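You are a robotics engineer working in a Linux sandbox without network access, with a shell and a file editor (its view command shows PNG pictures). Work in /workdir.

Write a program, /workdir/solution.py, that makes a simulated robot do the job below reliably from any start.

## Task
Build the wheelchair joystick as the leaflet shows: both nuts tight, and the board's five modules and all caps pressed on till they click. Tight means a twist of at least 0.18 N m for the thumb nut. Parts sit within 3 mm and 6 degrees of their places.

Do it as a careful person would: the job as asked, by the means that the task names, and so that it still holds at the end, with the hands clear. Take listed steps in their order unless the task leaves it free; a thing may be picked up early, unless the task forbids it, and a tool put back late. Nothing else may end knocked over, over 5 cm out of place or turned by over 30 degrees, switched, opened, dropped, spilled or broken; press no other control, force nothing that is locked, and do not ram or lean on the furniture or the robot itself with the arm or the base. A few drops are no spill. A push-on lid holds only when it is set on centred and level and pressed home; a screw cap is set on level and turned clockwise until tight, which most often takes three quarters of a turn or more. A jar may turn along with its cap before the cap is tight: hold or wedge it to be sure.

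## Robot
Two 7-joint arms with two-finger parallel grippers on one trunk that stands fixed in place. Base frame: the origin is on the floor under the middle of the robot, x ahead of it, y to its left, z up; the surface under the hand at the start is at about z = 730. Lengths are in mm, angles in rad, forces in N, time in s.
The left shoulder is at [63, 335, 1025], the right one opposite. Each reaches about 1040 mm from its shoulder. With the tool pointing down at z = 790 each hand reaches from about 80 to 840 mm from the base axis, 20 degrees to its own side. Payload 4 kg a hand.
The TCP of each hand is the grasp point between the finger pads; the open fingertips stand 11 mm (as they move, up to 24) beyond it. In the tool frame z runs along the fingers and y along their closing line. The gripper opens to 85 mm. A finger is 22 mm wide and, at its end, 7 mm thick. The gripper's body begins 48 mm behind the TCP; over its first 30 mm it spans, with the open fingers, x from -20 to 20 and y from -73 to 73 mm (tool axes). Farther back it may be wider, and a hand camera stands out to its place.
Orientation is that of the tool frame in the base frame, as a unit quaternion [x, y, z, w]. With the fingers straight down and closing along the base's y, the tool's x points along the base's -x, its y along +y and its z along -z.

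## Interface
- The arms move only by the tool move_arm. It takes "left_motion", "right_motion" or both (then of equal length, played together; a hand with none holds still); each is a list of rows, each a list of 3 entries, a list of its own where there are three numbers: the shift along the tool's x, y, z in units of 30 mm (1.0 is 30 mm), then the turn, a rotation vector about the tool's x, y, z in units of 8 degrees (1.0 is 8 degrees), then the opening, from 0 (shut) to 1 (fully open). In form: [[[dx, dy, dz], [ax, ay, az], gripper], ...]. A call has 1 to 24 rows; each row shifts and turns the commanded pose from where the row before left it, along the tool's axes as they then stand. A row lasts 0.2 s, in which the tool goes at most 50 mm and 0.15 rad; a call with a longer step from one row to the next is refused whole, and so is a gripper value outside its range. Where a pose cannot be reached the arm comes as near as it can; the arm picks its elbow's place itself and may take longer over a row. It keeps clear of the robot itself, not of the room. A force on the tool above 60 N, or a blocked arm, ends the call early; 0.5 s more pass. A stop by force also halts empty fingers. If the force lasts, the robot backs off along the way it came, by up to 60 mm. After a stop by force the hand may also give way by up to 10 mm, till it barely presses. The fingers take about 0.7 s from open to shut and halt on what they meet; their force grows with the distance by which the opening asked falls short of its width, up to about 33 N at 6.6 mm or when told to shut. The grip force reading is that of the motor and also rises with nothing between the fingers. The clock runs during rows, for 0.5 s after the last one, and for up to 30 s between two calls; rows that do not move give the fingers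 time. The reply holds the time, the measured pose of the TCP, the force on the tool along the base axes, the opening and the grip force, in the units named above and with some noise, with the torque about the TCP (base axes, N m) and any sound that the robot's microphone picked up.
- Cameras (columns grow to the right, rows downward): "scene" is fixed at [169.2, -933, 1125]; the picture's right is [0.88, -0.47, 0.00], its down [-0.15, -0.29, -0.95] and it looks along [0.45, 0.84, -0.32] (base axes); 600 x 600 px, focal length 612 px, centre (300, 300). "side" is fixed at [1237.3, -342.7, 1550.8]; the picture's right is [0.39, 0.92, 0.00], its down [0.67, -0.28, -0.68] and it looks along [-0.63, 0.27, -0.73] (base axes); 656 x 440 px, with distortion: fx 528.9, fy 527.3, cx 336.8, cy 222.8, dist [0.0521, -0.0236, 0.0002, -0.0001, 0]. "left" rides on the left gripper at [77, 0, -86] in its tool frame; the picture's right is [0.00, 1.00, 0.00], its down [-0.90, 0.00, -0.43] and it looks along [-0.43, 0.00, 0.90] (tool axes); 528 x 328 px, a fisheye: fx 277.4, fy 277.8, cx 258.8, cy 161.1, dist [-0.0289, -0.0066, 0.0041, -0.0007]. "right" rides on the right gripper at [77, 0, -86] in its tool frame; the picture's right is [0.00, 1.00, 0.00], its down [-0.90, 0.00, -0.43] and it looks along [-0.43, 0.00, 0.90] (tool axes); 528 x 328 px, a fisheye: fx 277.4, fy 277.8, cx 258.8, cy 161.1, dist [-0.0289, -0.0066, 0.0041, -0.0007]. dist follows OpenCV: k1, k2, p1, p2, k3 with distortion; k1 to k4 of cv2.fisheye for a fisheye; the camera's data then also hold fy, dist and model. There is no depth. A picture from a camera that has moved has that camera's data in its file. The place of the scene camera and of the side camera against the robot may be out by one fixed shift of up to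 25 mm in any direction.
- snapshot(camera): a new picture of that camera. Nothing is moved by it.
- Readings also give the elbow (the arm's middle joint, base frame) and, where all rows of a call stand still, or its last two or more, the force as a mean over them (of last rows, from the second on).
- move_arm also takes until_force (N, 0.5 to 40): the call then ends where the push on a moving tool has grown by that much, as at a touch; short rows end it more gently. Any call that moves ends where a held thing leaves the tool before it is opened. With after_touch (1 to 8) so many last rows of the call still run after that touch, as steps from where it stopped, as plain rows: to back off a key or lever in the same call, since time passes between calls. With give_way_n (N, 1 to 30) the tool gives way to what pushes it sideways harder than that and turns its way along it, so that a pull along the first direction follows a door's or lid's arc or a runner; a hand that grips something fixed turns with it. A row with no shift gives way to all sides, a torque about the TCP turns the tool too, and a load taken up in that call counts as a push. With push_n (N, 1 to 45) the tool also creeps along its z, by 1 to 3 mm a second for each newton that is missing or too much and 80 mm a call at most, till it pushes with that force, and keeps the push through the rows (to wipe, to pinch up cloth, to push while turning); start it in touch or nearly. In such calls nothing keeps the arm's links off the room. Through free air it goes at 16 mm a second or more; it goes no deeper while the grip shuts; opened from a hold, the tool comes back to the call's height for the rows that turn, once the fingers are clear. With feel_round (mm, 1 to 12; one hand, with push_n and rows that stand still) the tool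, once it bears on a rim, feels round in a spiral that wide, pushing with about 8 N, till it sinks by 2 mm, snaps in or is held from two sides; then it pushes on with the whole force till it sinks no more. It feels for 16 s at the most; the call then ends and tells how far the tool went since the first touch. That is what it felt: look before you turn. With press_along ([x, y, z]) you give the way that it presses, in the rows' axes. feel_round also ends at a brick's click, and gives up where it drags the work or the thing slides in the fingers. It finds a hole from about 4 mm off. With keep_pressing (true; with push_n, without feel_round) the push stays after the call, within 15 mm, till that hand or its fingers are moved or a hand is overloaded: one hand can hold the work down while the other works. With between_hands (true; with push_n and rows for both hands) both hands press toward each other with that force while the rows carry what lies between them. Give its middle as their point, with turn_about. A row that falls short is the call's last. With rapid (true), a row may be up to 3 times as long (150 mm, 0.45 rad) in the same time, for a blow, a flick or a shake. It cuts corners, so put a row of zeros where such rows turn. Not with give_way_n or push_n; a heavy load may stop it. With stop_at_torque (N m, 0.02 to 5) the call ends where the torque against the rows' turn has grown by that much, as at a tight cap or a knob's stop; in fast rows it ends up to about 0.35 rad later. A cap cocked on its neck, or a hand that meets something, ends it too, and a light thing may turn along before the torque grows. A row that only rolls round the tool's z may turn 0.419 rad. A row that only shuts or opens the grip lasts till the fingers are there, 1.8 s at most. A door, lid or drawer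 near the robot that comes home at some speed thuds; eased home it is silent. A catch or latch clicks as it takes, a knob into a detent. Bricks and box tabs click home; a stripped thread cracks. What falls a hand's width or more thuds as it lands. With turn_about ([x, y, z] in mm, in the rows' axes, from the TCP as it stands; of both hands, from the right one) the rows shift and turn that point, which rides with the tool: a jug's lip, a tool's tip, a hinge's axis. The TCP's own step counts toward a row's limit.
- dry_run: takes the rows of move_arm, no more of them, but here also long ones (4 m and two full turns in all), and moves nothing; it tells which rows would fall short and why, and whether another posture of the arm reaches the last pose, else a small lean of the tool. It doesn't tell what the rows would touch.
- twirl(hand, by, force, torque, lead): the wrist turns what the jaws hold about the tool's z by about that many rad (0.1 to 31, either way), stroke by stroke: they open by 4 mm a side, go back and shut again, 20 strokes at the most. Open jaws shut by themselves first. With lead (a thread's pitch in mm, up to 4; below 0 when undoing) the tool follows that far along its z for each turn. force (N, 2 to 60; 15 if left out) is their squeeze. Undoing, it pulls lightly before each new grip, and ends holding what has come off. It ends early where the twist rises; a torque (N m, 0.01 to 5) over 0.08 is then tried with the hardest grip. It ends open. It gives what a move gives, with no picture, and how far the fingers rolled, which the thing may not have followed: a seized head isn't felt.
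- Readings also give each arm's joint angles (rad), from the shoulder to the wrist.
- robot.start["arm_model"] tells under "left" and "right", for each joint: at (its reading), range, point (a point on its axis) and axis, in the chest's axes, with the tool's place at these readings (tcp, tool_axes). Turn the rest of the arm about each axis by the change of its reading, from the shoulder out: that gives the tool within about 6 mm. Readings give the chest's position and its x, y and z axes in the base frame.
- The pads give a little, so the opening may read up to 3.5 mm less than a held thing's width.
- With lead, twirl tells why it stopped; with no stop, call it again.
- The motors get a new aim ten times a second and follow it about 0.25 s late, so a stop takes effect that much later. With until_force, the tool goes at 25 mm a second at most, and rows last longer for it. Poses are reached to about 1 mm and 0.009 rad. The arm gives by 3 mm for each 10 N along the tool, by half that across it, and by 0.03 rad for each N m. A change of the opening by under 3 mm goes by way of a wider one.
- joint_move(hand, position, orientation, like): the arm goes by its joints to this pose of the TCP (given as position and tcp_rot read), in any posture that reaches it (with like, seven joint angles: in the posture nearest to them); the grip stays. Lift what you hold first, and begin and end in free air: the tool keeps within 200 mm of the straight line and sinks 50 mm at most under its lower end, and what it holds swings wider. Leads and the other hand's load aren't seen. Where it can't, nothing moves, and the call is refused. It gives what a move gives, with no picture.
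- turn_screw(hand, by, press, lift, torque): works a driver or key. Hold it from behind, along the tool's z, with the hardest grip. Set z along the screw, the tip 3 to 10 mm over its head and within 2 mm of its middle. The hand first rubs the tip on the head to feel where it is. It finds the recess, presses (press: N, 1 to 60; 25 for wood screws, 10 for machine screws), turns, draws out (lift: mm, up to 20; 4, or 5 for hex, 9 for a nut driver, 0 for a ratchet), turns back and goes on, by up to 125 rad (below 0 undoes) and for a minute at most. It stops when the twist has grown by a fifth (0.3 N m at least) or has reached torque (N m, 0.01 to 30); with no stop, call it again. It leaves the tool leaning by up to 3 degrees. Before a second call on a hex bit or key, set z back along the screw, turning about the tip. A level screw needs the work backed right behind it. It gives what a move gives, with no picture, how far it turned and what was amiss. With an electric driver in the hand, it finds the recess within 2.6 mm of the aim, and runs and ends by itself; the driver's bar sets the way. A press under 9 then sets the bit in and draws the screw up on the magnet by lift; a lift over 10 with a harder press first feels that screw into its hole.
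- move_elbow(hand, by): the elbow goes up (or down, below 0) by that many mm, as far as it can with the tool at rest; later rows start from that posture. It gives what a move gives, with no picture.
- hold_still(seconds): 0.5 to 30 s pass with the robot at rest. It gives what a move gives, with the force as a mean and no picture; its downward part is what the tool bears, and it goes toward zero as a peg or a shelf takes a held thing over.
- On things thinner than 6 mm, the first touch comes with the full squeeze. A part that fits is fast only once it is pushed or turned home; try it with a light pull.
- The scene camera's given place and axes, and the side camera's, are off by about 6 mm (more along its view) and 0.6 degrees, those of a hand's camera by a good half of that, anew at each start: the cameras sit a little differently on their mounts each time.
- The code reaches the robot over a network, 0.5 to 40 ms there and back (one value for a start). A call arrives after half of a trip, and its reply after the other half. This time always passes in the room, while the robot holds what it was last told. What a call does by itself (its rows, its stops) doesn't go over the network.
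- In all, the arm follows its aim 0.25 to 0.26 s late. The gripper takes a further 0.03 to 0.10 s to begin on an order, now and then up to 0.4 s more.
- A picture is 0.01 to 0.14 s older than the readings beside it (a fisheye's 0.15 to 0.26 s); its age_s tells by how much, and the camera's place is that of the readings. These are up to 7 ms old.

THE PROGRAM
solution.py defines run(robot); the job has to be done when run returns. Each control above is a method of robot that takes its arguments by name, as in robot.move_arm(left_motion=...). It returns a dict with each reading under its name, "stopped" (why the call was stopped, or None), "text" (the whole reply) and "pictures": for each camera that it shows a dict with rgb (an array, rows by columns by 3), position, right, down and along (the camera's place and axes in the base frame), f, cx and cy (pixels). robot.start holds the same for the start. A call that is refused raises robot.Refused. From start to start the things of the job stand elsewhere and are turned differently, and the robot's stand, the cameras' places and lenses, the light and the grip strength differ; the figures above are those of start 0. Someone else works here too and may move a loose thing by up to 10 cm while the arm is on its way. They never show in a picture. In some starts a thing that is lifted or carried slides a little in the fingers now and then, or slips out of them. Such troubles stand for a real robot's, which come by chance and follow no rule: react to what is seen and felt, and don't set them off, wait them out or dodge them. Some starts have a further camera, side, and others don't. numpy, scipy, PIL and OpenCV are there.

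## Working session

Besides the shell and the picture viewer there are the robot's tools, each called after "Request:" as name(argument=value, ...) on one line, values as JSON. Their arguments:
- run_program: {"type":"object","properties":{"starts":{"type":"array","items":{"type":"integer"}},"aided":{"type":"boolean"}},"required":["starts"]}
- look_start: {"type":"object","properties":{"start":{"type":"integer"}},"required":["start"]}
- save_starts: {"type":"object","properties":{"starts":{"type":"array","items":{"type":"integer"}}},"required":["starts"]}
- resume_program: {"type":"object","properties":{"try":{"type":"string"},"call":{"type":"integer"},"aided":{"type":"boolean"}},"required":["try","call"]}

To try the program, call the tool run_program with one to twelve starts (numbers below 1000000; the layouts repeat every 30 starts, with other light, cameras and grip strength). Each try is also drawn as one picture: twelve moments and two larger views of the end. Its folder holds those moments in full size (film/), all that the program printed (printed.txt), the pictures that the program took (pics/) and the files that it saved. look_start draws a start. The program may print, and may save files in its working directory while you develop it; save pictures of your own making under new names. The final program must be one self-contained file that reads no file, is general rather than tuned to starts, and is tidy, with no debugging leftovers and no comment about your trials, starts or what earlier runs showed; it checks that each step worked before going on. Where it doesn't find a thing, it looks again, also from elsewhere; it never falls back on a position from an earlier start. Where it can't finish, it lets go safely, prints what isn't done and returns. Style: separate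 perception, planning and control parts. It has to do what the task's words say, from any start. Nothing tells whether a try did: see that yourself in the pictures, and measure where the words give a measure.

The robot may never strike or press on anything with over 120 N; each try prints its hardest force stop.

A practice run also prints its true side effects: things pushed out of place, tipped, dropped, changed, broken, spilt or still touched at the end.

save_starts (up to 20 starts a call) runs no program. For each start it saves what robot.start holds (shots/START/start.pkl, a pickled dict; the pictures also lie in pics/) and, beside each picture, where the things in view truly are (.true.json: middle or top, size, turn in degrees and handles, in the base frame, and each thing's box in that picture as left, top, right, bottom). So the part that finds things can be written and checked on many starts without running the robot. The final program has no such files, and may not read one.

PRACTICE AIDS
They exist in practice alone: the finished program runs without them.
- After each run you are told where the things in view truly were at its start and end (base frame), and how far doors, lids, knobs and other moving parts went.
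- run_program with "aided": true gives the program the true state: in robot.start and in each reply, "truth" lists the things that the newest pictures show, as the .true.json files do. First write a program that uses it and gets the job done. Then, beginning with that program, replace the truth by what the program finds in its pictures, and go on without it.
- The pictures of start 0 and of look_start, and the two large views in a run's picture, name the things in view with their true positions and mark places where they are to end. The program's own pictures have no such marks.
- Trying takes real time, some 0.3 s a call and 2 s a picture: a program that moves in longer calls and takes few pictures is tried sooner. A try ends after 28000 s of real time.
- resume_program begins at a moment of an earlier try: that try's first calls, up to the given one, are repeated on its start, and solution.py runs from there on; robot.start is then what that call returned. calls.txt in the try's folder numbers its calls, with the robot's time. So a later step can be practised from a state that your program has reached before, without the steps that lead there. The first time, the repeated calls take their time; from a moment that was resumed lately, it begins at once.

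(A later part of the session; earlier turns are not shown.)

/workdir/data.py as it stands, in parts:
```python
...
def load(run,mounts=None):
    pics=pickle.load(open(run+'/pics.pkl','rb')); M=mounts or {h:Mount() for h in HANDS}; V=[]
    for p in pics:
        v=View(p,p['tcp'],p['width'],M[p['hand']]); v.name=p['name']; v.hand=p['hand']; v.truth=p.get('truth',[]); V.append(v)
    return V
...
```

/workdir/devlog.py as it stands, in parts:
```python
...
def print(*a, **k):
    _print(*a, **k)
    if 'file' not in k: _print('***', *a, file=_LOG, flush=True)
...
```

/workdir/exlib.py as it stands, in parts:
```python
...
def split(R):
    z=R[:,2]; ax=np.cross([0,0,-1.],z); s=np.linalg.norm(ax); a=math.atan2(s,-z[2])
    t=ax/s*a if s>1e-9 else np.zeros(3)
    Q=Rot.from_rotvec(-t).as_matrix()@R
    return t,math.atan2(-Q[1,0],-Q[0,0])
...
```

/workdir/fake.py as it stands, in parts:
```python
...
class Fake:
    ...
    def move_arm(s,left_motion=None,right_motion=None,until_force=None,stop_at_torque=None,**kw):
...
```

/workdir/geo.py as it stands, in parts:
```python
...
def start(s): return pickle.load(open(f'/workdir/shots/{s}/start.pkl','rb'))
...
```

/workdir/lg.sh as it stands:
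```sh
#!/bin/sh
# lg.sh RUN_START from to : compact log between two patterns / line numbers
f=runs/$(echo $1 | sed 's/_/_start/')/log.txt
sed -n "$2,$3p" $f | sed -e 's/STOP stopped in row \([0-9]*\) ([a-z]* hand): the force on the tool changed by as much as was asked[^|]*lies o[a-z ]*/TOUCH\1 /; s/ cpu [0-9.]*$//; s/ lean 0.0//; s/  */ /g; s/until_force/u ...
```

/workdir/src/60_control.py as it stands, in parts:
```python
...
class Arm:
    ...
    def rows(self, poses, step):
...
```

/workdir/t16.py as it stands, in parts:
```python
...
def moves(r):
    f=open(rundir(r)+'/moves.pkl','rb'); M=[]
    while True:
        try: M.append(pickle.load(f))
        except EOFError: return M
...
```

```bash
cd /workdir && grep -n "screw_down\|Fitted\|locate base" runs/013_start3/log.txt | sed -e 's/  */ /g' | cut -c1-170 | awk 'NR<=200' | grep -n "tighten\|STOP\|Fitted\|locate" | head -90
```

```text
1:46: > locate base [653.9 -45.9 730.0] yaw -92.4 lean 0.0 moved [-0.3 0.0] TRUE joystick base [654 -46] z730 yaw -92 tilt 0 cpu 0.3
2:56:*** Fitted the stick unit.
3:74: > locate base [652.0 -45.1 730.0] yaw -91.3 lean 0.0 moved [-2.0 0.8] TRUE joystick base [652 -45] z730 yaw -91 tilt 0 cpu 0.3
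4:86:*** Fitted the centring cone.
5:125: > locate base [651.6 -44.6 730.0] yaw -90.8 lean 0.0 moved [-0.3 0.4] TRUE joystick base [652 -45] z730 yaw -91 tilt 0 cpu 0.3
6:136:*** Fitted the circuit board.
7:175: > locate base [652.0 -45.9 730.0] yaw -91.5 lean 0.0 moved [0.4 -1.3] TRUE joystick base [652 -45] z730 yaw -91 tilt 0 cpu 0.3
8:186:*** Fitted the buzzer.
9:203: > locate base [652.4 -45.0 730.0] yaw -91.5 lean 0.0 moved [0.4 1.0] TRUE joystick base [652 -45] z730 yaw -91 tilt 0 cpu 0.3
10:215:*** Fitted the fuse.
11:254: > locate base [652.8 -44.7 730.0] yaw -91.3 lean 0.0 moved [0.4 0.3] TRUE joystick base [652 -45] z730 yaw -91 tilt 0 cpu 0.4
12:265: > locate base [652.6 -45.7 730.0] yaw -91.8 lean 0.0 moved [-0.2 -1.1] TRUE joystick base [652 -45] z730 yaw -91 tilt 0 cpu 0.3
13:275: > locate base [652.7 -46.0 730.0] yaw -91.2 lean 0.0 moved [0.1 -0.2] TRUE joystick base [652 -45] z730 yaw -91 tilt 0 cpu 0.3
14:335: > locate base [651.8 -45.8 730.0] yaw -91.0 lean 0.0 moved [-1.0 0.2] TRUE joystick base [652 -46] z730 yaw -91 tilt 0 cpu 0.4
15:345:*** Fitted the radio module.
16:363: > locate base [651.6 -45.7 730.0] yaw -91.5 lean 0.0 moved [-0.2 0.1] TRUE joystick base [652 -46] z730 yaw -91 tilt 0 cpu 0.5
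17:374:*** Fitted the display.
18:411: > locate base [652.5 -45.6 730.0] yaw -91.5 lean 0.0 moved [1.0 0.1] TRUE joystick base [652 -46] z730 yaw -91 tilt 0 cpu 0.3
19:421:*** Fitted the relay.
20:460: > locate base [653.1 -45.3 730.0] yaw -91.0 lean 0.0 moved [0.6 0.3] TRUE joystick base [652 -46] z730 yaw -91 tilt 0 cpu 0.6
21:472:*** Fitted the cover.
22:507: > locate base [651.4 -44.8 730.0] yaw -91.0 lean 0.0 moved [-1.7 0.5] TRUE joystick base [652 -46] z730 yaw -91 tilt 0 cpu 0.8
49:543:#393 t804 r fit.screw_down.turn r10 stop_at_torque=0.1 p[649.4 -147.2 807.1] e[-0.4 -0.4 0.8] y2.68 w25.7 F[-1.7 -2.0 0.6] Tz-0.03 STOP stopped in row 10 (right hand)
51:545:#395 t808 r fit.screw_down.tighten.move r3 p[648.6 -147.2 805.6] e[-1.2 -0.4 -0.7] y-0.58 w34.0 F[-0.1 0.2 -0.3] Tz0.04 
52:546:#396 t810 r fit.screw_down.tighten.turn r4 p[648.7 -147.0 805.8] e[-1.1 -0.2 -0.5] y-0.63 w26.0 F[0.4 0.3 0.2] Tz0.06 
53:547:#397 t811 r fit.screw_down.tighten.turn r3 p[648.7 -147.0 805.8] e[-1.1 -0.2 -0.5] y-0.69 w26.0 F[0.2 -0.4 0.2] Tz0.18 
54:548:#398 t812 r fit.screw_down.tighten.turn r3 p[648.7 -147.0 805.8] e[-1.1 -0.2 -0.5] y-0.75 w26.0 F[0.4 0.1 0.1] Tz0.24 
55:549:#399 t813 r fit.screw_down.tighten.twist r1 p[648.7 -147.0 805.8] e[-1.1 -0.2 -0.5] y-0.75 w26.0 F[0.4 0.1 0.6] Tz0.12 
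56:550:#400 t814 r fit.screw_down.tighten.twist r1 p[648.7 -147.0 805.8] e[-1.1 -0.2 -0.5] y-0.75 w26.0 F[0.2 -0.0 0.2] Tz0.01 
57:551:#401 t814 r fit.screw_down.tighten.twist r1 p[648.7 -147.0 805.8] e[-1.1 -0.2 -0.5] y-0.75 w26.0 F[0.3 0.3 0.6] Tz0.21 
58:552:#402 t816 r fit.screw_down.tighten.turn r3 p[648.7 -147.0 805.7] e[-1.1 -0.2 -0.6] y-0.81 w26.0 F[0.4 -0.1 0.1] Tz0.10 
59:553:#403 t817 r fit.screw_down.tighten.turn r3 p[648.6 -146.9 805.7] e[-1.2 -0.1 -0.6] y-0.87 w26.0 F[0.1 -0.2 0.1] Tz0.22 
60:554:#404 t817 r fit.screw_down.tighten.twist r1 p[648.6 -146.9 805.7] e[-1.2 -0.1 -0.6] y-0.87 w26.0 F[-0.1 -0.2 0.2] Tz0.21 
61:555:#405 t818 r fit.screw_down.tighten.twist r1 p[648.6 -146.9 805.7] e[-1.2 -0.1 -0.6] y-0.87 w26.0 F[0.3 0.2 0.5] Tz0.12 
62:556:#406 t819 r fit.screw_down.tighten.twist r1 p[648.6 -146.9 805.7] e[-1.2 -0.1 -0.6] y-0.87 w26.0 F[-0.2 0.2 0.5] Tz0.11 
63:557:#407 t820 r fit.screw_down.tighten.turn r3 p[648.9 -147.1 805.6] e[-0.9 -0.3 -0.7] y-0.93 w26.0 F[-1.8 -1.8 0.8] Tz0.18 
64:558:#408 t821 r fit.screw_down.tighten.turn r3 p[649.1 -147.4 805.5] e[-0.7 -0.6 -0.8] y-0.99 w26.0 F[-2.2 -2.5 0.6] Tz0.13 
65:559:#409 t822 r fit.screw_down.tighten.turn r3 p[648.7 -146.9 805.5] e[-1.1 -0.1 -0.8] y-1.05 w25.6 F[0.1 -0.3 0.2] Tz0.08 
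66:560:#410 t823 r fit.screw_down.tighten.turn r3 p[648.7 -146.4 805.6] e[-1.1 0.4 -0.7] y-1.11 w25.0 F[-0.1 0.1 0.1] Tz0.09 
67:561:#411 t824 r fit.screw_down.tighten.turn r3 p[648.8 -146.4 805.6] e[-1.0 0.4 -0.7] y-1.17 w25.0 F[-1.3 0.7 -0.0] Tz0.24 
68:562:#412 t825 r fit.screw_down.tighten.twist r1 p[648.8 -146.4 805.6] e[-1.0 0.4 -0.7] y-1.17 w25.0 F[-2.1 1.4 0.3] Tz0.15 
69:563:#413 t826 r fit.screw_down.tighten.twist r1 p[648.8 -146.4 805.6] e[-1.0 0.4 -0.7] y-1.17 w25.0 F[-2.6 1.5 1.0] Tz0.07 
70:564:#414 t826 r fit.screw_down.tighten.twist r1 p[648.8 -146.5 805.6] e[-1.0 0.3 -0.7] y-1.17 w25.0 F[-2.5 1.4 0.5] Tz0.09 
71:565:#415 t828 r fit.screw_down.tighten.turn r3 p[649.0 -146.9 805.5] e[-0.8 -0.1 -0.8] y-1.23 w25.0 F[-0.0 -0.2 0.1] Tz0.27 
72:566:#416 t828 r fit.screw_down.tighten.twist r1 p[648.9 -146.8 805.5] e[-0.9 0.0 -0.8] y-1.23 w25.0 F[0.0 -0.6 0.6] Tz0.17 
73:567:#417 t829 r fit.screw_down.tighten.twist r1 p[648.9 -146.8 805.5] e[-0.9 0.0 -0.8] y-1.23 w25.0 F[0.2 -1.1 0.5] Tz0.20 
74:568:#418 t830 r fit.screw_down.tighten.twist r1 p[648.9 -146.8 805.5] e[-0.9 0.0 -0.8] y-1.23 w25.0 F[-0.0 -1.3 0.6] Tz0.06 
75:569:#419 t831 r fit.screw_down.tighten.turn r3 p[648.8 -146.7 805.5] e[-1.0 0.1 -0.8] y-1.28 w25.0 F[-0.1 -0.3 0.4] Tz0.25 
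76:570:#420 t831 r fit.screw_down.tighten.twist r1 p[648.8 -146.7 805.5] e[-1.0 0.1 -0.8] y-1.29 w25.0 F[-0.3 0.3 0.6] Tz0.14 
77:571:#421 t832 r fit.screw_down.tighten.twist r1 p[648.8 -146.7 805.5] e[-1.0 0.1 -0.8] y-1.29 w25.0 F[-0.1 0.1 0.4] Tz0.20 
78:572:#422 t833 r fit.screw_down.tighten.twist r1 p[648.8 -146.7 805.5] e[-1.0 0.1 -0.8] y-1.29 w25.0 F[-0.6 0.6 0.6] Tz0.20 
79:573:#423 t834 r fit.screw_down.tighten.turn r3 p[648.8 -146.9 805.5] e[-1.0 -0.1 -0.8] y-1.34 w25.7 F[-1.5 0.3 0.3] Tz0.36 
80:574:#424 t835 r fit.screw_down.tighten.twist r1 p[648.8 -146.9 805.5] e[-1.0 -0.1 -0.8] y-1.34 w25.7 F[-2.3 0.7 0.5] Tz0.22 
81:575:#425 t835 r fit.screw_down.tighten.twist r1 p[648.8 -146.9 805.5] e[-1.0 -0.1 -0.8] y-1.35 w25.7 F[-2.6 0.9 0.1] Tz0.26 
82:576:#426 t836 r fit.screw_down.tighten.twist r1 p[648.8 -146.9 805.5] e[-1.0 -0.1 -0.8] y-1.35 w25.7 F[-2.4 1.0 0.1] Tz0.24 
83:577:#427 t837 r fit.screw_down.tighten.set_opening r2 p[649.2 -146.8 805.7] e[-0.6 0.0 -0.6] y-1.36 w34.2 F[-0.3 0.2 -0.2] Tz-0.01 
84:578:#428 t839 r fit.screw_down.tighten.move r8 p[650.1 -146.4 806.5] e[0.3 0.4 0.2] y-0.58 w34.2 F[-0.1 0.3 -0.2] Tz0.02 
85:581:*** Fitted the first thumb nut.
86:621: > locate base [651.3 -46.0 730.0] yaw -91.6 lean 0.0 moved [-0.2 -1.1] TRUE joystick base [652 -45] z730 yaw -92 tilt 0 cpu 0.3
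131:672:#507 t1011 l fit.screw_down.turn r6 stop_at_torque=0.1 p[654.5 56.3 805.5] e[0.5 0.4 -0.6] y1.82 w25.4 F[1.3 -0.1 0.4] Tz-0.01 STOP stopped in row 4 (left hand): the 
133:674:#509 t1013 l fit.screw_down.tighten.move r3 p[653.9 55.3 806.1] e[-0.1 -0.6 -0.0] y2.46 w34.1 F[-0.2 -0.3 -0.0] Tz0.00 
134:675:#510 t1015 l fit.screw_down.tighten.turn r4 p[654.5 57.3 806.5] e[0.5 1.4 0.4] y2.40 w25.1 F[2.0 1.9 -0.4] Tz0.11 
135:676:#511 t1016 l fit.screw_down.tighten.turn r3 p[654.3 57.3 806.4] e[0.3 1.4 0.3] y2.34 w25.1 F[2.4 2.0 -0.1] Tz0.14 
136:677:#512 t1017 l fit.screw_down.tighten.turn r3 p[654.2 57.5 806.5] e[0.2 1.6 0.4] y2.28 w25.1 F[2.0 1.9 0.1] Tz0.11 
137:678:#513 t1018 l fit.screw_down.tighten.turn r3 p[654.2 57.3 806.5] e[0.2 1.4 0.4] y2.22 w25.1 F[1.4 3.1 0.3] Tz0.08 
138:679:#514 t1020 l fit.screw_down.tighten.turn r3 p[654.1 57.4 806.4] e[0.1 1.5 0.3] y2.17 w25.1 F[2.7 1.8 0.2] Tz0.21 
139:680:#515 t1021 l fit.screw_down.tighten.turn r3 p[654.1 57.3 806.4] e[0.1 1.4 0.3] y2.11 w25.1 F[2.6 2.5 0.4] Tz0.35 
140:681:#516 t1021 l fit.screw_down.tighten.twist r1 p[654.1 57.3 806.4] e[0.1 1.4 0.3] y2.11 w25.1 F[3.2 2.1 0.1] Tz0.15 
141:682:#517 t1022 l fit.screw_down.tighten.twist r1 p[654.1 57.2 806.4] e[0.1 1.3 0.3] y2.11 w25.1 F[3.3 2.1 0.2] Tz0.12 
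142:683:#518 t1023 l fit.screw_down.tighten.twist r1 p[654.1 57.2 806.4] e[0.1 1.3 0.3] y2.10 w25.1 F[3.1 2.1 -0.0] Tz0.14 
143:684:#519 t1024 l fit.screw_down.tighten.turn r3 p[654.0 57.4 806.3] e[0.0 1.5 0.2] y2.05 w25.1 F[2.4 1.6 0.6] Tz0.26 
144:685:#520 t1024 l fit.screw_down.tighten.twist r1 p[654.0 57.4 806.3] e[0.0 1.5 0.2] y2.05 w25.1 F[2.6 2.1 0.5] Tz0.34 
145:686:#521 t1025 l fit.screw_down.tighten.twist r1 p[654.0 57.4 806.3] e[0.0 1.5 0.2] y2.04 w25.1 F[2.4 1.7 0.2] Tz0.21 
146:687:#522 t1026 l fit.screw_down.tighten.twist r1 p[654.0 57.4 806.3] e[0.0 1.5 0.2] y2.04 w25.1 F[2.7 2.3 0.3] Tz0.14 
147:688:#523 t1027 l fit.screw_down.tighten.turn r3 p[654.0 57.3 806.3] e[0.0 1.4 0.2] y1.99 w25.8 F[2.6 2.1 0.6] Tz0.41 
148:689:#524 t1028 l fit.screw_down.tighten.twist r1 p[654.0 57.3 806.4] e[0.0 1.4 0.3] y1.98 w25.8 F[3.1 1.8 0.4] Tz0.40 
149:690:#525 t1028 l fit.screw_down.tighten.twist r1 p[654.0 57.3 806.4] e[0.0 1.4 0.3] y1.98 w25.8 F[3.4 1.8 0.1] Tz0.21 
150:691:#526 t1029 l fit.screw_down.tighten.twist r1 p[654.0 57.3 806.4] e[0.0 1.4 0.3] y1.98 w25.8 F[3.7 2.0 -0.2] Tz0.15 
151:692:#527 t1031 l fit.screw_down.tighten.set_opening r2 p[654.0 57.2 806.3] e[0.0 1.3 0.2] y1.98 w33.4 F[0.2 0.3 0.2] Tz-0.01 
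152:693:#528 t1032 l fit.screw_down.tighten.move r6 p[653.7 53.9 806.1] e[-0.3 -2.0 -0.0] y2.45 w33.4 F[0.2 -0.3 -0.1] Tz0.01 
153:696:*** Fitted the second thumb nut.
154:714: > locate base [651.1 -43.6 730.0] yaw -91.1 lean 0.0 moved [-0.2 2.3] TRUE joystick base [651 -44] z730 yaw -92 tilt 0 cpu 0.6
155:726:*** Fitted the blue cap.
156:743: > locate base [651.4 -45.1 730.0] yaw -91.9 lean 0.0 moved [0.3 -1.5] TRUE joystick base [651 -44] z730 yaw -92 tilt 0 cpu 0.3
```

```bash
cd /workdir && ls runs/013_start3 runs/013_start3/film | head -40; cat runs/013_start3/printed.txt | tail -30; grep -h "STOP" runs/013_start3/log.txt | grep torque | cut -c1-600; python3 - <<'P'
exec(open('t16.py').read().split("if __name__")[0]) if False else None
import pickle
f=open('runs/013_start3/moves.pkl','rb')
while True:
    try: m=pickle.load(f)
    except Exception: break
    if m['kw'].get('stop_at_torque') and m['rep']['stopped']: print(m['rep']['text'][:900]); break
P
```

```text
runs/013_start3:
calls.txt
film
film.png
log.txt
moves.pkl
pics
printed.txt
solution.py
views.pkl

runs/013_start3/film:
00_0s.png
01_66s.png
02_112s.png
03_170s.png
04_244s.png
05_342s.png
06_435s.png
07_613s.png
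08_850s.png
09_1046s.png
10_1227s.png
11_1384s.png
Fitted the stick unit.
Fitted the centring cone.
Fitted the circuit board.
Fitted the buzzer.
Fitted the fuse.
Setback: the radio module did not go onto its seat.
Setback: the radio module is not between the fingers.
Setback: the radio module is not between the fingers.
Fitted the radio module.
Fitted the display.
Fitted the relay.
Fitted the cover.
Fitted the first thumb nut.
Fitted the second thumb nut.
Fitted the blue cap.
Setback: the red cap slipped out of the fingers.
Setback: the red cap was not found.
Setback: the red cap was not found.
Setback: the red cap was not found.
Setback: the red cap was not found.
Setback: the red cap was not found.
Setback: the red cap was not found.
Setback: the red cap was not found.
Setback: the red cap was not found.
Stopped: the red cap could not be fitted.
time 1384 calls 729 pics 150 cpu 172
#393 t804 r fit.screw_down.turn r10 stop_at_torque=0.1 p[649.4 -147.2 807.1] e[-0.4 -0.4 0.8] y2.68 w25.7 F[-1.7 -2.0 0.6] Tz-0.03 STOP stopped in row 10 (right hand): the torque grew by the amount asked; the commanded pose is now the measured one 
#507 t1011 l fit.screw_down.turn r6 stop_at_torque=0.1 p[654.5 56.3 805.5] e[0.5 0.4 -0.6] y1.82 w25.4 F[1.3 -0.1 0.4] Tz-0.01 STOP stopped in row 4 (left hand): the torque grew by the amount asked; the commanded pose is now the measured one 
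t: 803.9
left_position: [399.0, 520.2, 980.2]
left_tcp_rot: [0.891, -0.454, -0.002, 0.003]
left_wrist_force: [-0.8, -0.5, 0.6]
left_wrist_torque: [0.04, 0.0, -0.01]
left_gripper_width: 74.6
left_grip_force: 0.0
left_joint angles: [-0.766, 0.284, -0.323, 1.763, 0.101, 1.115, 1.353]
left_elbow: [139.4, 414.3, 1427.9]
right_position: [649.4, -147.2, 807.1]
right_tcp_rot: [0.973, -0.231, -0.003, -0.002]
right_wrist_force: [-1.7, -2.0, 0.6]
right_wrist_torque: [-0.05, 0.02, -0.03]
right_gripper_width: 25.7
right_grip_force: 9.0
right_joint angles: [0.599, 1.023, 0.688, 1.141, -0.632, 1.183, -0.387]
right_elbow: [365.4, -133.7, 1238.4]
right joints allow a turn about the tool's z of: [2.793, -4.189]
chest position: [0.2, -0.2, 1024.7]
chest axes: [[1.0, 0.0, 0.0], [0.0, 1.0, 0.0001], [0.0, -0.0001, 1.0]]
stopped in row 10 (right hand): the torque grew by the amount asked; the commanded pose is
```

```bash
cd /workdir && cat t16.py | head -20; python3 - <<'P'
import pickle,glob,numpy as np
for d in sorted(glob.glob('runs/01[23]_*')):
    f=open(d+'/moves.pkl','rb'); g={'left':[],'right':[]}
    while True:
        try: m=pickle.load(f)
        except Exception: break
        h=m['hand']; rows=m['kw'].get(h+'_motion')
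        if rows and rows[-1][2]==0: g[h].append(m['rep'][h+'_grip_force'])
    print(d,{h:np.percentile(v,[10,50,90]).round(1).tolist() for h,v in g.items() if v})
P
grep -n "twirl" -r runs/009_start11/*.txt runs/011_start*/log*.txt 2>/dev/null | cut -c1-400 | head
```

```text
exec(open('rv.py').read())
def moves(r):
    f=open(rundir(r)+'/moves.pkl','rb'); M=[]
    while True:
        try: M.append(pickle.load(f))
        except EOFError: return M
def P(rep,h): return rigid(rep[h+'_position'],Rotation.from_quat(rep[h+'_tcp_rot']).as_rotvec())
if __name__=='__main__' and sys.argv[0]=='t16.py':
  E={}
  for r in ('013_3','013_4','013_5','013_6'):
    cmd={}; prev={}
    for m in moves(r):
        h=m['hand']; rep=m['rep']; T=P(rep,h); rows=m['kw'][h+'_motion']; C=cmd.get(h)
        if C is not None:
            for d,a,g in rows: C=C@rigid(np.array(d)*30,np.radians(np.array(a)*8))
        if rep['stopped'] or C is None or 'push_n' in m['kw'] or 'screw' in m['where'] or np.linalg.norm((C-T)[:3,3])>4:
            cmd[h]=T if rep['stopped'] and 'now the measured' in rep['stopped'] else None; prev[h]=None; continue
        cmd[h]=C; e=(T-C)[:3,3]; key='.'.join(m['where'].split('.')[-2:])
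        if prev.get(h) is not None: E.setdefault(key,[]).append(np.r_[e,prev[h],(T-m['aim'])[:3,3]])
        prev[h]=e
runs/009_start11/calls.txt:211:211 339.2 s twirl
runs/009_start11/calls.txt:212:212 382.4 s twirl
runs/009_start11/calls.txt:213:213 416.5 s twirl
runs/009_start11/calls.txt:231:231 471.7 s twirl
runs/009_start11/calls.txt:232:232 515.0 s twirl
runs/009_start11/calls.txt:233:233 548.9 s twirl
runs/009_start11/printed.txt:150:   twirl z 80.6 F [ 0.1 -0.5 -0.8] M [-0.05  0.01 -0.02] w 39.0 | None ['fingers rolled: 7.994', 'strokes: 4']
runs/009_start11/printed.txt:171:   twirl z 79.4 F [-0.7  0.2 -0.9] M [-0.01  0.01  0.  ] w 39.0 | None ['fingers rolled: 7.994', 'strokes: 4']
runs/009_start11/printed.txt:192:   twirl z 78.2 F [ 0.8 -0.2  0. ] M [-0.01 -0.01 -0.01] w 39.0 | None ['fingers rolled: 7.994', 'strokes: 4']
runs/009_start11/printed.txt:222:   twirl z 84.6 F [-0.8  0.  -0.5] M [0.01 0.   0.  ] w 38.8 | None ['fingers rolled: 7.994', 'strokes: 4']Traceback (most recent call last):
  File "<stdin>", line 3, in <module>
FileNotFoundError: [Errno 2] No such file or directory: 'runs/012_start1/moves.pkl'
```

```bash
cd /workdir && python3 - <<'P'
import pickle,glob,numpy as np
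for d in sorted(glob.glob('runs/013_*')):
    f=open(d+'/moves.pkl','rb'); g={'left':[],'right':[]}
    while True:
        try: m=pickle.load(f)
        except Exception: break
        h=m['hand']; rows=m['kw'].get(h+'_motion')
        if rows and rows[-1][2]==0: g[h].append(m['rep'][h+'_grip_force'])
    print(d,{h:np.percentile(v,[10,50,90]).round(1).tolist() for h,v in g.items() if v})
P
grep -c . runs/011_start41/printed.txt; grep -n -i "grip" runs/011_start41/printed.txt | head -3 | cut -c1-200
```

```text
runs/013_start3 {'left': [40.5, 40.8, 41.2], 'right': [40.4, 40.8, 41.1]}
runs/013_start4 {'left': [23.4, 23.8, 24.2], 'right': [23.4, 23.8, 24.0]}
runs/013_start5 {'left': [35.4, 35.7, 36.1]}
runs/013_start6 {'left': [35.5, 35.7, 36.1], 'right': [35.4, 35.7, 36.1]}
36
1:   grip joystick base z 25.7 F [0.4 0.1 0.3] M [0.2  0.1  0.02] w 60.1 |  []
7:   grip radio module z 30.0 F [-0.6  0.2 -0.7] M [ 0.    0.01 -0.01] w 18.2 |  []
10:   grip radio module z 30.3 F [-0.3  0.1 -0.3] M [-0.06 -0.02 -0.02] w 18.2 |  []
```

```bash
cd /workdir && grep -n "screw_down" runs/013_start4/log.txt | sed -e 's/  */ /g; s/stop_at_torque=0.1//; s/fit.screw_down.//' | cut -c1-120 | awk 'NR<=4 || (NR>=22 && NR<=36)'; sed -n 395,399p runs/013_start4/calls.txt; tail -3 runs/013_start4/printed.txt
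```

```text
329:#232 t469 r let_go.set_opening r2 p[623.7 14.7 811.1] e[-2.8 1.1 -5.3] y-1.56 w33.5 F[0.2 0.1 -0.1] Tz-0.02 
331:#233 t472 r travel.move r13 p[626.5 13.7 806.1] e[0.0 0.1 -0.3] y-0.33 w33.5 F[-0.1 -0.2 0.0] Tz-0.01 
332:#234 t477 r turn r10  p[625.5 13.5 804.9] e[-1.0 -0.1 -1.5] y2.65 w25.0 F[-4.1 -1.9 0.2] Tz0.05 
333:#235 t481 r turn r10 p[627.5 14.2 806.6] e[1.0 0.6 0.2] y-0.32 w33.8 F[-0.7 -0.5 -0.3] Tz0.03 
351:#253 t552 r turn r10 p[625.9 14.1 805.9] e[-0.6 0.5 -0.5] y-0.33 w33.9 F[-0.1 0.9 0.4] Tz0.01 
352:#254 t556 r turn r10  p[625.9 13.6 806.9] e[-0.6 -0.0 0.5] y2.65 w25.1 F[-0.8 -0.4 0.2] Tz0.01 
353:#255 t560 r turn r10 p[626.2 13.8 805.9] e[-0.3 0.2 -0.5] y-0.33 w33.8 F[-0.3 0.0 0.6] Tz0.01 
354:#256 t563 r turn r10  p[625.3 14.6 806.5] e[-1.2 1.0 0.1] y2.65 w26.1 F[-1.4 -2.1 1.6] Tz-0.04 
355:#257 t567 r turn r10 p[626.6 13.0 806.7] e[0.1 -0.6 0.3] y-0.32 w33.3 F[-0.8 -0.3 -1.0] Tz-0.01 
356:#258 t572 r turn r10  p[626.6 13.8 806.5] e[0.1 0.2 0.1] y2.66 w25.6 F[-0.4 -3.5 0.0] Tz0.02 
357:#259 t576 r turn r10 p[625.9 13.6 807.3] e[-0.6 -0.0 0.9] y-0.33 w33.1 F[-1.0 0.3 0.1] Tz0.00 
358:#260 t582 r turn r10  p[626.6 13.8 806.2] e[0.1 0.2 -0.2] y2.66 w25.8 F[-1.9 -2.5 1.1] Tz0.04 
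359:#261 t586 r turn r10 p[625.8 13.6 806.0] e[-0.7 -0.0 -0.4] y-0.33 w33.0 F[0.8 -0.3 0.8] Tz0.00 
360:#262 t593 r turn r10  p[626.2 13.8 807.1] e[-0.3 0.2 0.7] y2.65 w25.3 F[0.5 -0.5 0.5] Tz0.00 
361:#263 t597 r turn r10 p[625.7 13.9 805.9] e[-0.8 0.3 -0.5] y-0.32 w33.1 F[-0.2 1.6 -0.4] Tz-0.03 
362:#264 t603 r turn r10  p[626.4 13.7 807.3] e[-0.1 0.1 0.9] y2.65 w25.2 F[0.1 -1.3 1.4] Tz0.03 
363:#265 t607 r turn r10 p[626.2 13.7 806.5] e[-0.3 0.1 0.1] y-0.32 w33.4 F[0.2 -0.7 0.3] Tz0.02 
364:#266 t612 r turn r10  p[625.5 14.3 806.8] e[-1.0 0.7 0.4] y2.66 w25.5 F[-0.7 -0.4 -0.2] Tz-0.01 
365:#267 t616 r turn r10 p[627.0 13.7 806.6] e[0.5 0.1 0.2] y-0.33 w33.0 F[0.6 0.0 0.3] Tz-0.01 
Fitted the cover.
Stopped: the first thumb nut did not get tight.
time 636 calls 271 pics 53 cpu 91
```

```bash
cd /workdir && sed -n 253,257p runs/013_start4/calls.txt; cat > solution.py <<'P'
import math, numpy as np
from scipy.spatial.transform import Rotation
def run(robot):
    S={'r':robot.start}
    def yaw():
        R=Rotation.from_quat(S['r']['right_tcp_rot']).as_matrix(); return math.atan2(-R[1,0],-R[0,0])
    def go(rows,**k):
        S['r']=robot.move_arm(right_motion=rows,**k); return S['r']
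    def row(a,g): return [[0,0,0],[0,0,math.degrees(a)/8],g/85]
    def show(tag,extra=''):
        r=S['r']; print(tag,'t%.0f y%.2f w%.1f g%.0f z%.1f'%(r['t'],yaw(),r['right_gripper_width'],r['right_grip_force'],r['right_position'][2]),'Tz %.2f'%r['right_wrist_torque'][2],(r['stopped'] or '')[:60],[l for l in r['text'].splitlines() if 'heard' in l],extra)
    def back():
        a=(yaw()+0.33+0.5)%(2*math.pi); a=(2*math.pi-a+0.5)%(2*math.pi); n=max(1,math.ceil(a/0.41)); go([row(0,34)]+[row(-a/n,34)]*n+[row(0,34)]); show('back')
    for i in range(3):
        r=go([row(0,0)]+[row(0.4,0)]*8,stop_at_torque=0.1); show('stroke'); st=r['stopped']; back()
        if st: break
    go([row(0,0)]*2)
    for i in range(26):
        T=[go([row(0.06,0)]+[row(0,0)]*2)['right_wrist_torque'][2]]
        for k in range(4): T.append(go([row(0,0)])['right_wrist_torque'][2])
        show('step','mean %.3f sd %.2f'%(np.mean(T),np.std(T)))
    back()
    for lim in (0.15,0.2,0.25,0.3):
        go([row(0,0)]+[row(0.06,0)]*20,stop_at_torque=lim); show('slow %.2f'%lim); back()
    for tq in (0.2,0.3):
        S['r']=robot.twirl(hand='right',by=1.0,force=60,torque=tq,lead=1.25); show('twirl %.2f'%tq); print([l for l in S['r']['text'].splitlines() if not l.startswith(('left','right','chest','t:'))])
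P
```

```text
253 551.9 s move_arm
254 555.6 s move_arm
255 559.5 s move_arm
256 563.3 s move_arm
257 567.0 s move_arm
```

Request:
resume_program(try="013_start4", call=255)

```text
start 4: the program ran to its end; ended at 748 s after 148 calls; force stops 0; side effects: none; picture: runs/014_start4/film.png
truly, at the start (base frame, mm): joystick base middle [583.0, -76.0, 760.0], turned 59.0 degrees; stick unit middle [432.0, -78.0, 777.0], turned -35.0 degrees; centring cone middle [469.0, 268.0, 736.0], turned -170.0 degrees; stick gaiter middle [762.0, -279.0, 745.0], turned -91.0 degrees; gaiter ring middle [704.0, -360.0, 735.0], turned 61.0 degrees; goalpost handle middle [875.0, -296.0, 748.0], turned 120.0 degrees; circuit board middle [609.0, 274.0, 748.0], turned -77.0 degrees; joystick cover middle [841.0, 285.0, 752.0], turned 15.0 degrees; handle cap middle [753.0, 8.0, 739.0], turned -14.0 degrees; plug-in fuse middle [397.0, 166.0, 739.0], turned -18.0 degrees; radio module middle [614.0, 387.0, 740.0], turned 34.0 degrees; buzzer middle [563.0, 105.0, 738.0], turned 117.0 degrees; relay middle [613.0, 174.0, 739.0], turned -39.0 degrees; display middle [659.0, 395.0, 744.0], turned 125.0 degrees; thumb nut middle [439.0, -17.0, 737.0], turned 50.0 degrees; thumb nut middle [654.0, -239.0, 737.0], turned 26.0 degrees
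truly, at the end (base frame, mm): joystick base middle [607.0, -65.0, 760.0], turned 59.0 degrees; stick unit middle [579.0, -112.0, 787.0], turned -31.0 degrees; centring cone middle [580.0, -111.0, 768.0], turned 153.0 degrees; stick gaiter middle [762.0, -279.0, 745.0], turned -91.0 degrees; gaiter ring middle [704.0, -360.0, 735.0], turned 61.0 degrees; goalpost handle middle [875.0, -296.0, 748.0], turned 120.0 degrees; circuit board middle [609.0, 274.0, 748.0], turned -77.0 degrees; joystick cover middle [654.0, 128.0, 752.0], turned 8.0 degrees; handle cap middle [753.0, 8.0, 739.0], turned -14.0 degrees; plug-in fuse middle [398.0, 169.0, 739.0], turned -18.0 degrees; radio module middle [614.0, 387.0, 740.0], turned 34.0 degrees; buzzer middle [632.0, -39.0, 748.0], turned 91.0 degrees; relay middle [613.0, 174.0, 739.0], turned -39.0 degrees; display middle [737.0, -70.0, 741.0], turned 7.0 degrees; thumb nut middle [439.0, -17.0, 737.0], turned 50.0 degrees; thumb nut middle [582.0, -5.0, 743.0], turned -116.0 degrees
0.32 w33.9 g0 z770.9 Tz 0.02  [] 
step t606 y-0.38 w0.2 g20 z770.8 Tz 0.00  [] mean 0.006 sd 0.01
step t610 y-0.44 w0.2 g19 z770.7 Tz 0.00  [] mean 0.010 sd 0.02
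step t614 y-0.50 w0.2 g19 z771.5 Tz 0.00  [] mean 0.004 sd 0.01
step t618 y-0.56 w0.2 g19 z771.2 Tz -0.01  [] mean 0.020 sd 0.02
step t623 y-0.62 w0.2 g19 z770.9 Tz 0.00  [] mean 0.016 sd 0.01
step t627 y-0.68 w0.2 g19 z771.9 Tz -0.01  [] mean -0.002 sd 0.01
step t631 y-0.74 w0.2 g19 z771.3 Tz 0.02  [] mean -0.006 sd 0.03
step t635 y-0.81 w0.2 g20 z771.1 Tz 0.02  [] mean 0.016 sd 0.01
step t639 y-0.86 w0.2 g20 z770.9 Tz 0.02  [] mean -0.008 sd 0.02
step t643 y-0.92 w0.2 g20 z771.1 Tz 0.00  [] mean -0.010 sd 0.01
step t648 y-0.98 w0.2 g20 z771.0 Tz -0.02  [] mean -0.002 sd 0.01
step t652 y-1.04 w0.2 g20 z770.8 Tz -0.03  [] mean 0.004 sd 0.04
step t656 y-1.11 w0.2 g19 z770.7 Tz 0.04  [] mean 0.004 sd 0.02
step t660 y-1.16 w0.2 g19 z770.7 Tz -0.03  [] mean 0.000 sd 0.02
step t664 y-1.23 w0.2 g20 z770.5 Tz 0.01  [] mean 0.010 sd 0.01
step t668 y-1.29 w0.2 g20 z771.9 Tz -0.02  [] mean -0.010 sd 0.01
step t672 y-1.34 w0.2 g20 z771.9 Tz 0.03  [] mean -0.004 sd 0.03
step t676 y-1.41 w0.2 g19 z771.8 Tz 0.03  [] mean 0.006 sd 0.02
step t680 y-1.46 w0.2 g20 z771.7 Tz -0.01  [] mean -0.004 sd 0.02
step t685 y-1.52 w0.2 g20 z771.6 Tz 0.00  [] mean 0.002 sd 0.01
step t689 y-1.58 w0.2 g19 z771.4 Tz 0.04  [] mean 0.024 sd 0.02
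step t693 y-1.64 w0.2 g20 z771.2 Tz 0.00  [] mean 0.004 sd 0.01
step t697 y-1.71 w0.2 g20 z772.0 Tz 0.01  [] mean -0.008 sd 0.01
step t701 y-1.76 w0.2 g19 z770.9 Tz -0.01  [] mean -0.004 sd 0.01
step t705 y-1.82 w0.2 g20 z770.7 Tz 0.01  [] mean 0.004 sd 0.02
step t709 y-1.88 w0.2 g19 z771.6 Tz 0.01  [] mean 0.002 sd 0.02
back t712 y-0.33 w33.9 g0 z771.1 Tz -0.01  [] 
slow 0.15 t718 y-1.53 w0.1 g19 z771.1 Tz 0.00  [] 
back t720 y-0.33 w33.9 g0 z771.0 Tz 0.04  [] 
slow 0.20 t725 y-1.53 w0.0 g19 z770.7 Tz -0.02  [] 
back t728 y-0.33 w33.7 g0 z771.1 Tz -0.01  [] 
slow 0.25 t733 y-1.53 w0.1 g20 z771.4 Tz 0.00  [] 
back t736 y-0.33 w34.1 g0 z771.3 Tz 0.00  [] 
slow 0.30 t741 y-1.53 w0.0 g19 z771.4 Tz 0.00  [] 
back t743 y-0.33 w34.2 g0 z770.6 Tz -0.03  [] 
twirl 0.20 t746 y-0.33 w0.1 g19 z770.6 Tz 0.01 the jaws are shut, and hold nothing [] 
['fingers rolled: 0.0', 'strokes: 0', 'stopped: the jaws are shut, and hold nothing']
twirl 0.30 t748 y-0.33 w0.1 g19 z770.6 Tz 0.02 the jaws are shut, and hold nothing [] 
['fingers rolled: 0.0', 'strokes: 0', 'stopped: the jaws are shut, and hold nothing']
```

```bash
cd /workdir && grep -l "left the tool\|slipped" runs/*/printed.txt runs/*/log.txt 2>/dev/null; for f in runs/01[23]*/log.txt; do grep -B5 "slipped" $f | sed -e 's/  */ /g' | cut -c1-150 | sed "s/^/$(echo $f | cut -c6-15) /"; done; grep -B3 -h "left the tool" runs/009*/printed.txt runs/011*/printed.txt runs/00[78]*/printed.txt | cut -c1-150
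```

```text
runs/008_start13/printed.txt
runs/012_start3/printed.txt
runs/013_start3/printed.txt
runs/012_start3/log.txt
runs/013_start3/log.txt
012_start3 #125 t256 PIC 30 right pick.look
012_start3  > locate circuit board [563.3 111.2 730.0] yaw -103.7 lean 0.0 moved [-0.1 -1.1] TRUE circuit board [563 113] z730 yaw -103 tilt 0 cpu 0.3
012_start3 #126 t257 r pick.set_opening r2 p[563.5 112.3 751.9] y-1.80 w45.8 F[-0.0 -0.1 0.2] Tz0.00 
012_start3 #127 t258 r pick.move r2 p[563.5 112.1 774.5] y-1.80 w45.8 F[-0.7 -1.4 -0.2] Tz0.00 
012_start3 #128 t260 r fit.seat.aim.travel.move r12 p[575.5 -5.1 776.6] y-1.68 w0.0 F[2.1 -2.3 -0.5] Tz-0.03 STOP stopped in row 7 (right hand): the held thing l
012_start3 *** Setback: the circuit board slipped out of the fingers.
013_start3 #564 t1084 r fit.seat.settle.move r3 p[664.2 -109.0 820.0] e[0.1 0.2 0.7] y-1.60 w13.1 F[-0.2 -0.2 0.1] Tz0.01 
013_start3 #565 t1085 r fit.seat.settle.move r3 p[664.4 -108.9 819.0] e[0.3 0.3 -0.3] y-1.61 w13.1 F[0.4 0.2 -0.3] Tz0.01 
013_start3 #566 t1086 r fit.seat.advance r4 until_force=2.5 p[663.8 -109.5 809.1] e[-0.3 -0.3 -0.3] y-1.60 w13.1 F[-1.3 -0.1 -0.8] Tz0.03 
013_start3 #567 t1087 r fit.seat.advance r7 until_force=2 p[663.9 -109.3 807.9] e[-0.2 -0.1 6.5] y-1.61 w13.1 F[0.0 0.4 1.0] Tz0.01 STOP stopped in row 3 (right 
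013_start3 #568 t1104 r fit.seat.feel_in r2 push_n=8 feel_round=5 p[655.2 -100.5 802.3] e[-8.9 8.7 0.9] y-1.62 w12.4 F[-0.5 -0.7 7.7] Tz-0.04 
013_start3 *** Setback: the red cap slipped out of the fingers.
[ 0.   0.6 -0.5]
goalpost handle width 25.7 42.4 [ 0.2 -1.3  0.4]
[-0.7 -0.4  0.4]
STOP stopped in row 17 (right hand): the held thing left the tool; the commanded pose is now the measured one
```

```bash
cd /workdir && ./lg.sh 013_3 '/Fitted the blue/' '/slipped/' 150 | head -24; grep -B3 -A3 "left the tool" runs/008_start13/printed.txt | cut -c1-150; grep -n -i "slip\|w 0\.\|w -0" runs/009*/printed.txt runs/011*/printed.txt runs/007*/printed.txt | cut -c1-160 | head; cat runs/012_start3/printed.txt | head -20
```

```text
*** Fitted the blue cap.
 > plan_transfer red cap right cost 0.0 open 31.8 
#552 t1066 r pick.travel.move r1 p[664.5 -83.3 864.5] e[-0.1 0.0 -0.2] y-2.38 w31.7 F[-0.3 -0.1 -0.3] Tz-0.03 
#553 t1069 r pick.travel.move r10 p[631.0 -312.4 817.3] e[-0.0 1.7 0.7] y-1.84 w31.7 F[0.1 0.1 -0.8] Tz-0.01 
#554 t1069 PIC 83 right pick.look
 > locate red cap [630.7 -313.0 730.0] yaw 0.0 moved [-0.3 1.1] TRUE stick gaiter [497 -234] z730 yaw 173 tilt 0
 > review []
 > plan_transfer red cap right cost 0.0 open 31.8 
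#555 t1071 r pick.travel.move r6 p[630.6 -313.6 771.4] e[-0.1 -0.6 -0.2] y-1.83 w31.7 F[-0.2 0.0 -0.8] Tz0.00 
#556 t1072 r pick.advance r3 uf=4 p[630.5 -312.9 759.6] e[-0.2 0.1 -0.0] y-1.83 w31.7 F[-0.6 0.5 1.2] Tz0.01 
#557 t1074 r pick.move r4 p[630.9 -312.9 756.9] e[0.2 0.1 0.3] y-1.83 w31.7 F[0.3 0.1 0.1] Tz0.00 
#558 t1074 PIC 84 right pick.look
 > still_there red cap True score 0.93 off [-0.1 -0.7]
#559 t1075 r pick.set_opening r2 p[630.9 -312.9 756.9] e[0.2 0.1 0.3] y-1.83 w17.7 F[0.2 -0.3 -0.1] Tz-0.04 
#560 t1076 r pick.move r2 p[631.0 -312.6 779.2] e[0.1 0.3 0.3] y-1.83 w17.7 F[0.4 -0.7 -0.3] Tz-0.01 
#561 t1080 r aim.travel.move r14 p[665.0 -136.2 835.0] e[0.7 -1.4 -2.0] y-1.60 w13.1 F[0.2 0.2 -0.0] Tz0.01 
#562 t1080 PIC 85 right aim.look
 > locate base [651.4 -45.1 730.0] yaw -91.9 moved [0.3 -1.5] TRUE joystick base [651 -44] z730 yaw -92 tilt 0
 > measure_hold red cap shift [-0.1 0.0 -0.1] turn [0.0 0.1 -0.0] share 0.04
 > measure_seat red cap off [-0.06 -0.23 0.00] [664.1 -109.5 778.5] yaw -91.9
#563 t1082 r travel.move r6 p[664.1 -109.0 819.7] e[0.0 0.2 0.4] y-1.60 w13.1 F[-0.4 0.0 -0.3] Tz0.01 
#564 t1084 r settle.move r3 p[664.2 -109.0 820.0] e[0.1 0.2 0.7] y-1.60 w13.1 F[-0.2 -0.2 0.1] Tz0.01 
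#565 t1085 r settle.move r3 p[664.4 -108.9 819.0] e[0.3 0.3 -0.3] y-1.61 w13.1 F[0.4 0.2 -0.3] Tz0.01 
#566 t1086 r advance r4 uf=2.5 p[663.8 -109.5 809.1] e[-0.3 -0.3 -0.3] y-1.60 w13.1 F[-1.3 -0.1 -0.8] Tz0.03 
[ 0.   0.6 -0.5]
goalpost handle width 25.7 42.4 [ 0.2 -1.3  0.4]
[-0.7 -0.4  0.4]
STOP stopped in row 17 (right hand): the held thing left the tool; the commanded pose is now the measured one
handle cap width 0.0 30.9 [-0.4  0.6  0.1]
[0.5 0.7 0.1]
thumb nut width 26.0 42.7 [-0.1 -0.4  0. ]
runs/011_start101/printed.txt:177:   coarse z 127.7 F [-0.2 -0.3  0.7] M [0.   0.01 0.  ] w 0.2 | stopped in row 4 (right hand): the force on the tool changed [
runs/011_start101/printed.txt:178:   seek z 127.6 F [-1.5 -1.   6.1] M [-0.02  0.01  0.  ] w 0.2 |  []
runs/011_start101/printed.txt:180:   seek z 127.5 F [-0.6 -0.2  5.2] M [ 0.    0.01 -0.01] w 0.2 |  []
runs/011_start101/printed.txt:182:   seek z 127.5 F [-0.7  1.1  5. ] M [0.   0.03 0.01] w 0.2 |  []
runs/011_start101/printed.txt:184:   push 4 z 127.6 F [-0.9  0.   3.5] M [ 0.04  0.   -0.01] w 0.2 |  []
runs/011_start101/printed.txt:185:   push 8 z 127.4 F [-1.2 -1.   7.8] M [-0.05  0.02  0.02] w 0.2 |  []
runs/011_start101/printed.txt:186:   push 12 z 127.4 F [-0.8 -1.8 11.2] M [-0.04  0.09 -0.04] w 0.2 |  []
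runs/011_start71/printed.txt:77:   grip display z 36.0 F [-1.1 -0.3 -0.1] M [0.   0.04 0.  ] w 0.2 |  []
runs/011_start71/printed.txt:79:   touch z 52.6 F [-0.7 -0.4  0.2] M [ 0.01 -0.01  0.  ] w 0.2 |  []
runs/011_start71/printed.txt:80:   push 4 z 49.7 F [-0.4  1.3  4.4] M [ 0.02  0.07 -0.01] w 0.2 |  []
Fitted the stick unit.
Fitted the centring cone.
Setback: the circuit board has been moved.
Setback: the circuit board has been moved.
Setback: the fingers did not shut on the circuit board.
Setback: the circuit board slipped out of the fingers.
Setback: the fingers did not shut on the circuit board.
Setback: the fingers did not shut on the circuit board.
Setback: the fingers did not shut on the circuit board.
Setback: the fingers did not shut on the circuit board.
Stopped: the circuit board could not be fitted.
time 326 calls 177 pics 40 cpu 100
```

```bash
cd /workdir && cat t14.py t17.py
```

```text
exec(open('rv.py').read())
for r in sys.argv[1:]:
    V=views(r)
    for v in V:
        if v.name!='pick.look': continue
        sc=scene_of(v); p=min((p for p in sc.loose() if p.pose is not None),key=lambda p:math.dist(p.pose[:2,3],v.tool[:2,3]))
        if V[v.i-1].name=='pick.look':
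            m=match(v,p.shape,[p.pose],8,sc.shapes(p),light=0.8); print(r,v.i,p.name,'%.2f'%m[0],(inverse(v.tool)@m[1]-inverse(v.tool)@p.pose)[:2,3].round(1),still_there(v,sc,p))
        elif p.name=='circuit board': print('   ',v.i,locate(v,sc,p)[:3,3])
exec(open('rv.py').read())
out={}
for r in sys.argv[1:]:
    V=views(r)
    for v in V:
        if v.name!='fit.look': continue
        sc=scene_of(v); p=[q for q in sc.parts if q.fitted][-1]; old=sc.base.pose
        B=locate(v,sc,sc.base)
        if B is None: print(r,v.i,p.name,'base not found'); continue
        sc.base.pose=B; others=sc.assembly(p); S=B@p.seat
        T,share=fit(v,p.shape,S,others,(1,1,0,0,0,0.03 if p.period else 0),S,(3,2,1.5))
        Z,zs=fit(v,p.shape,S,others,(0.2,0.2,3,0,0,0),S,(5,3,1.5))
        hi=[fit(v,p.shape,shifted(S,UP*d),others,(0.3,0.3,0,0,0,0),S,(2,1.5))[1] for d in (0,-3,3)]
        out.setdefault(p.name,[]).append('%s:%d sh%.2f xy%s z%.1f hi%s'%(r,v.i,share,(inverse(S)@T)[:2,3].round(1),(Z-S)[2,3],np.round(hi,2)))
for k,v in out.items(): print(k); [print('    ',x) for x in v]
```

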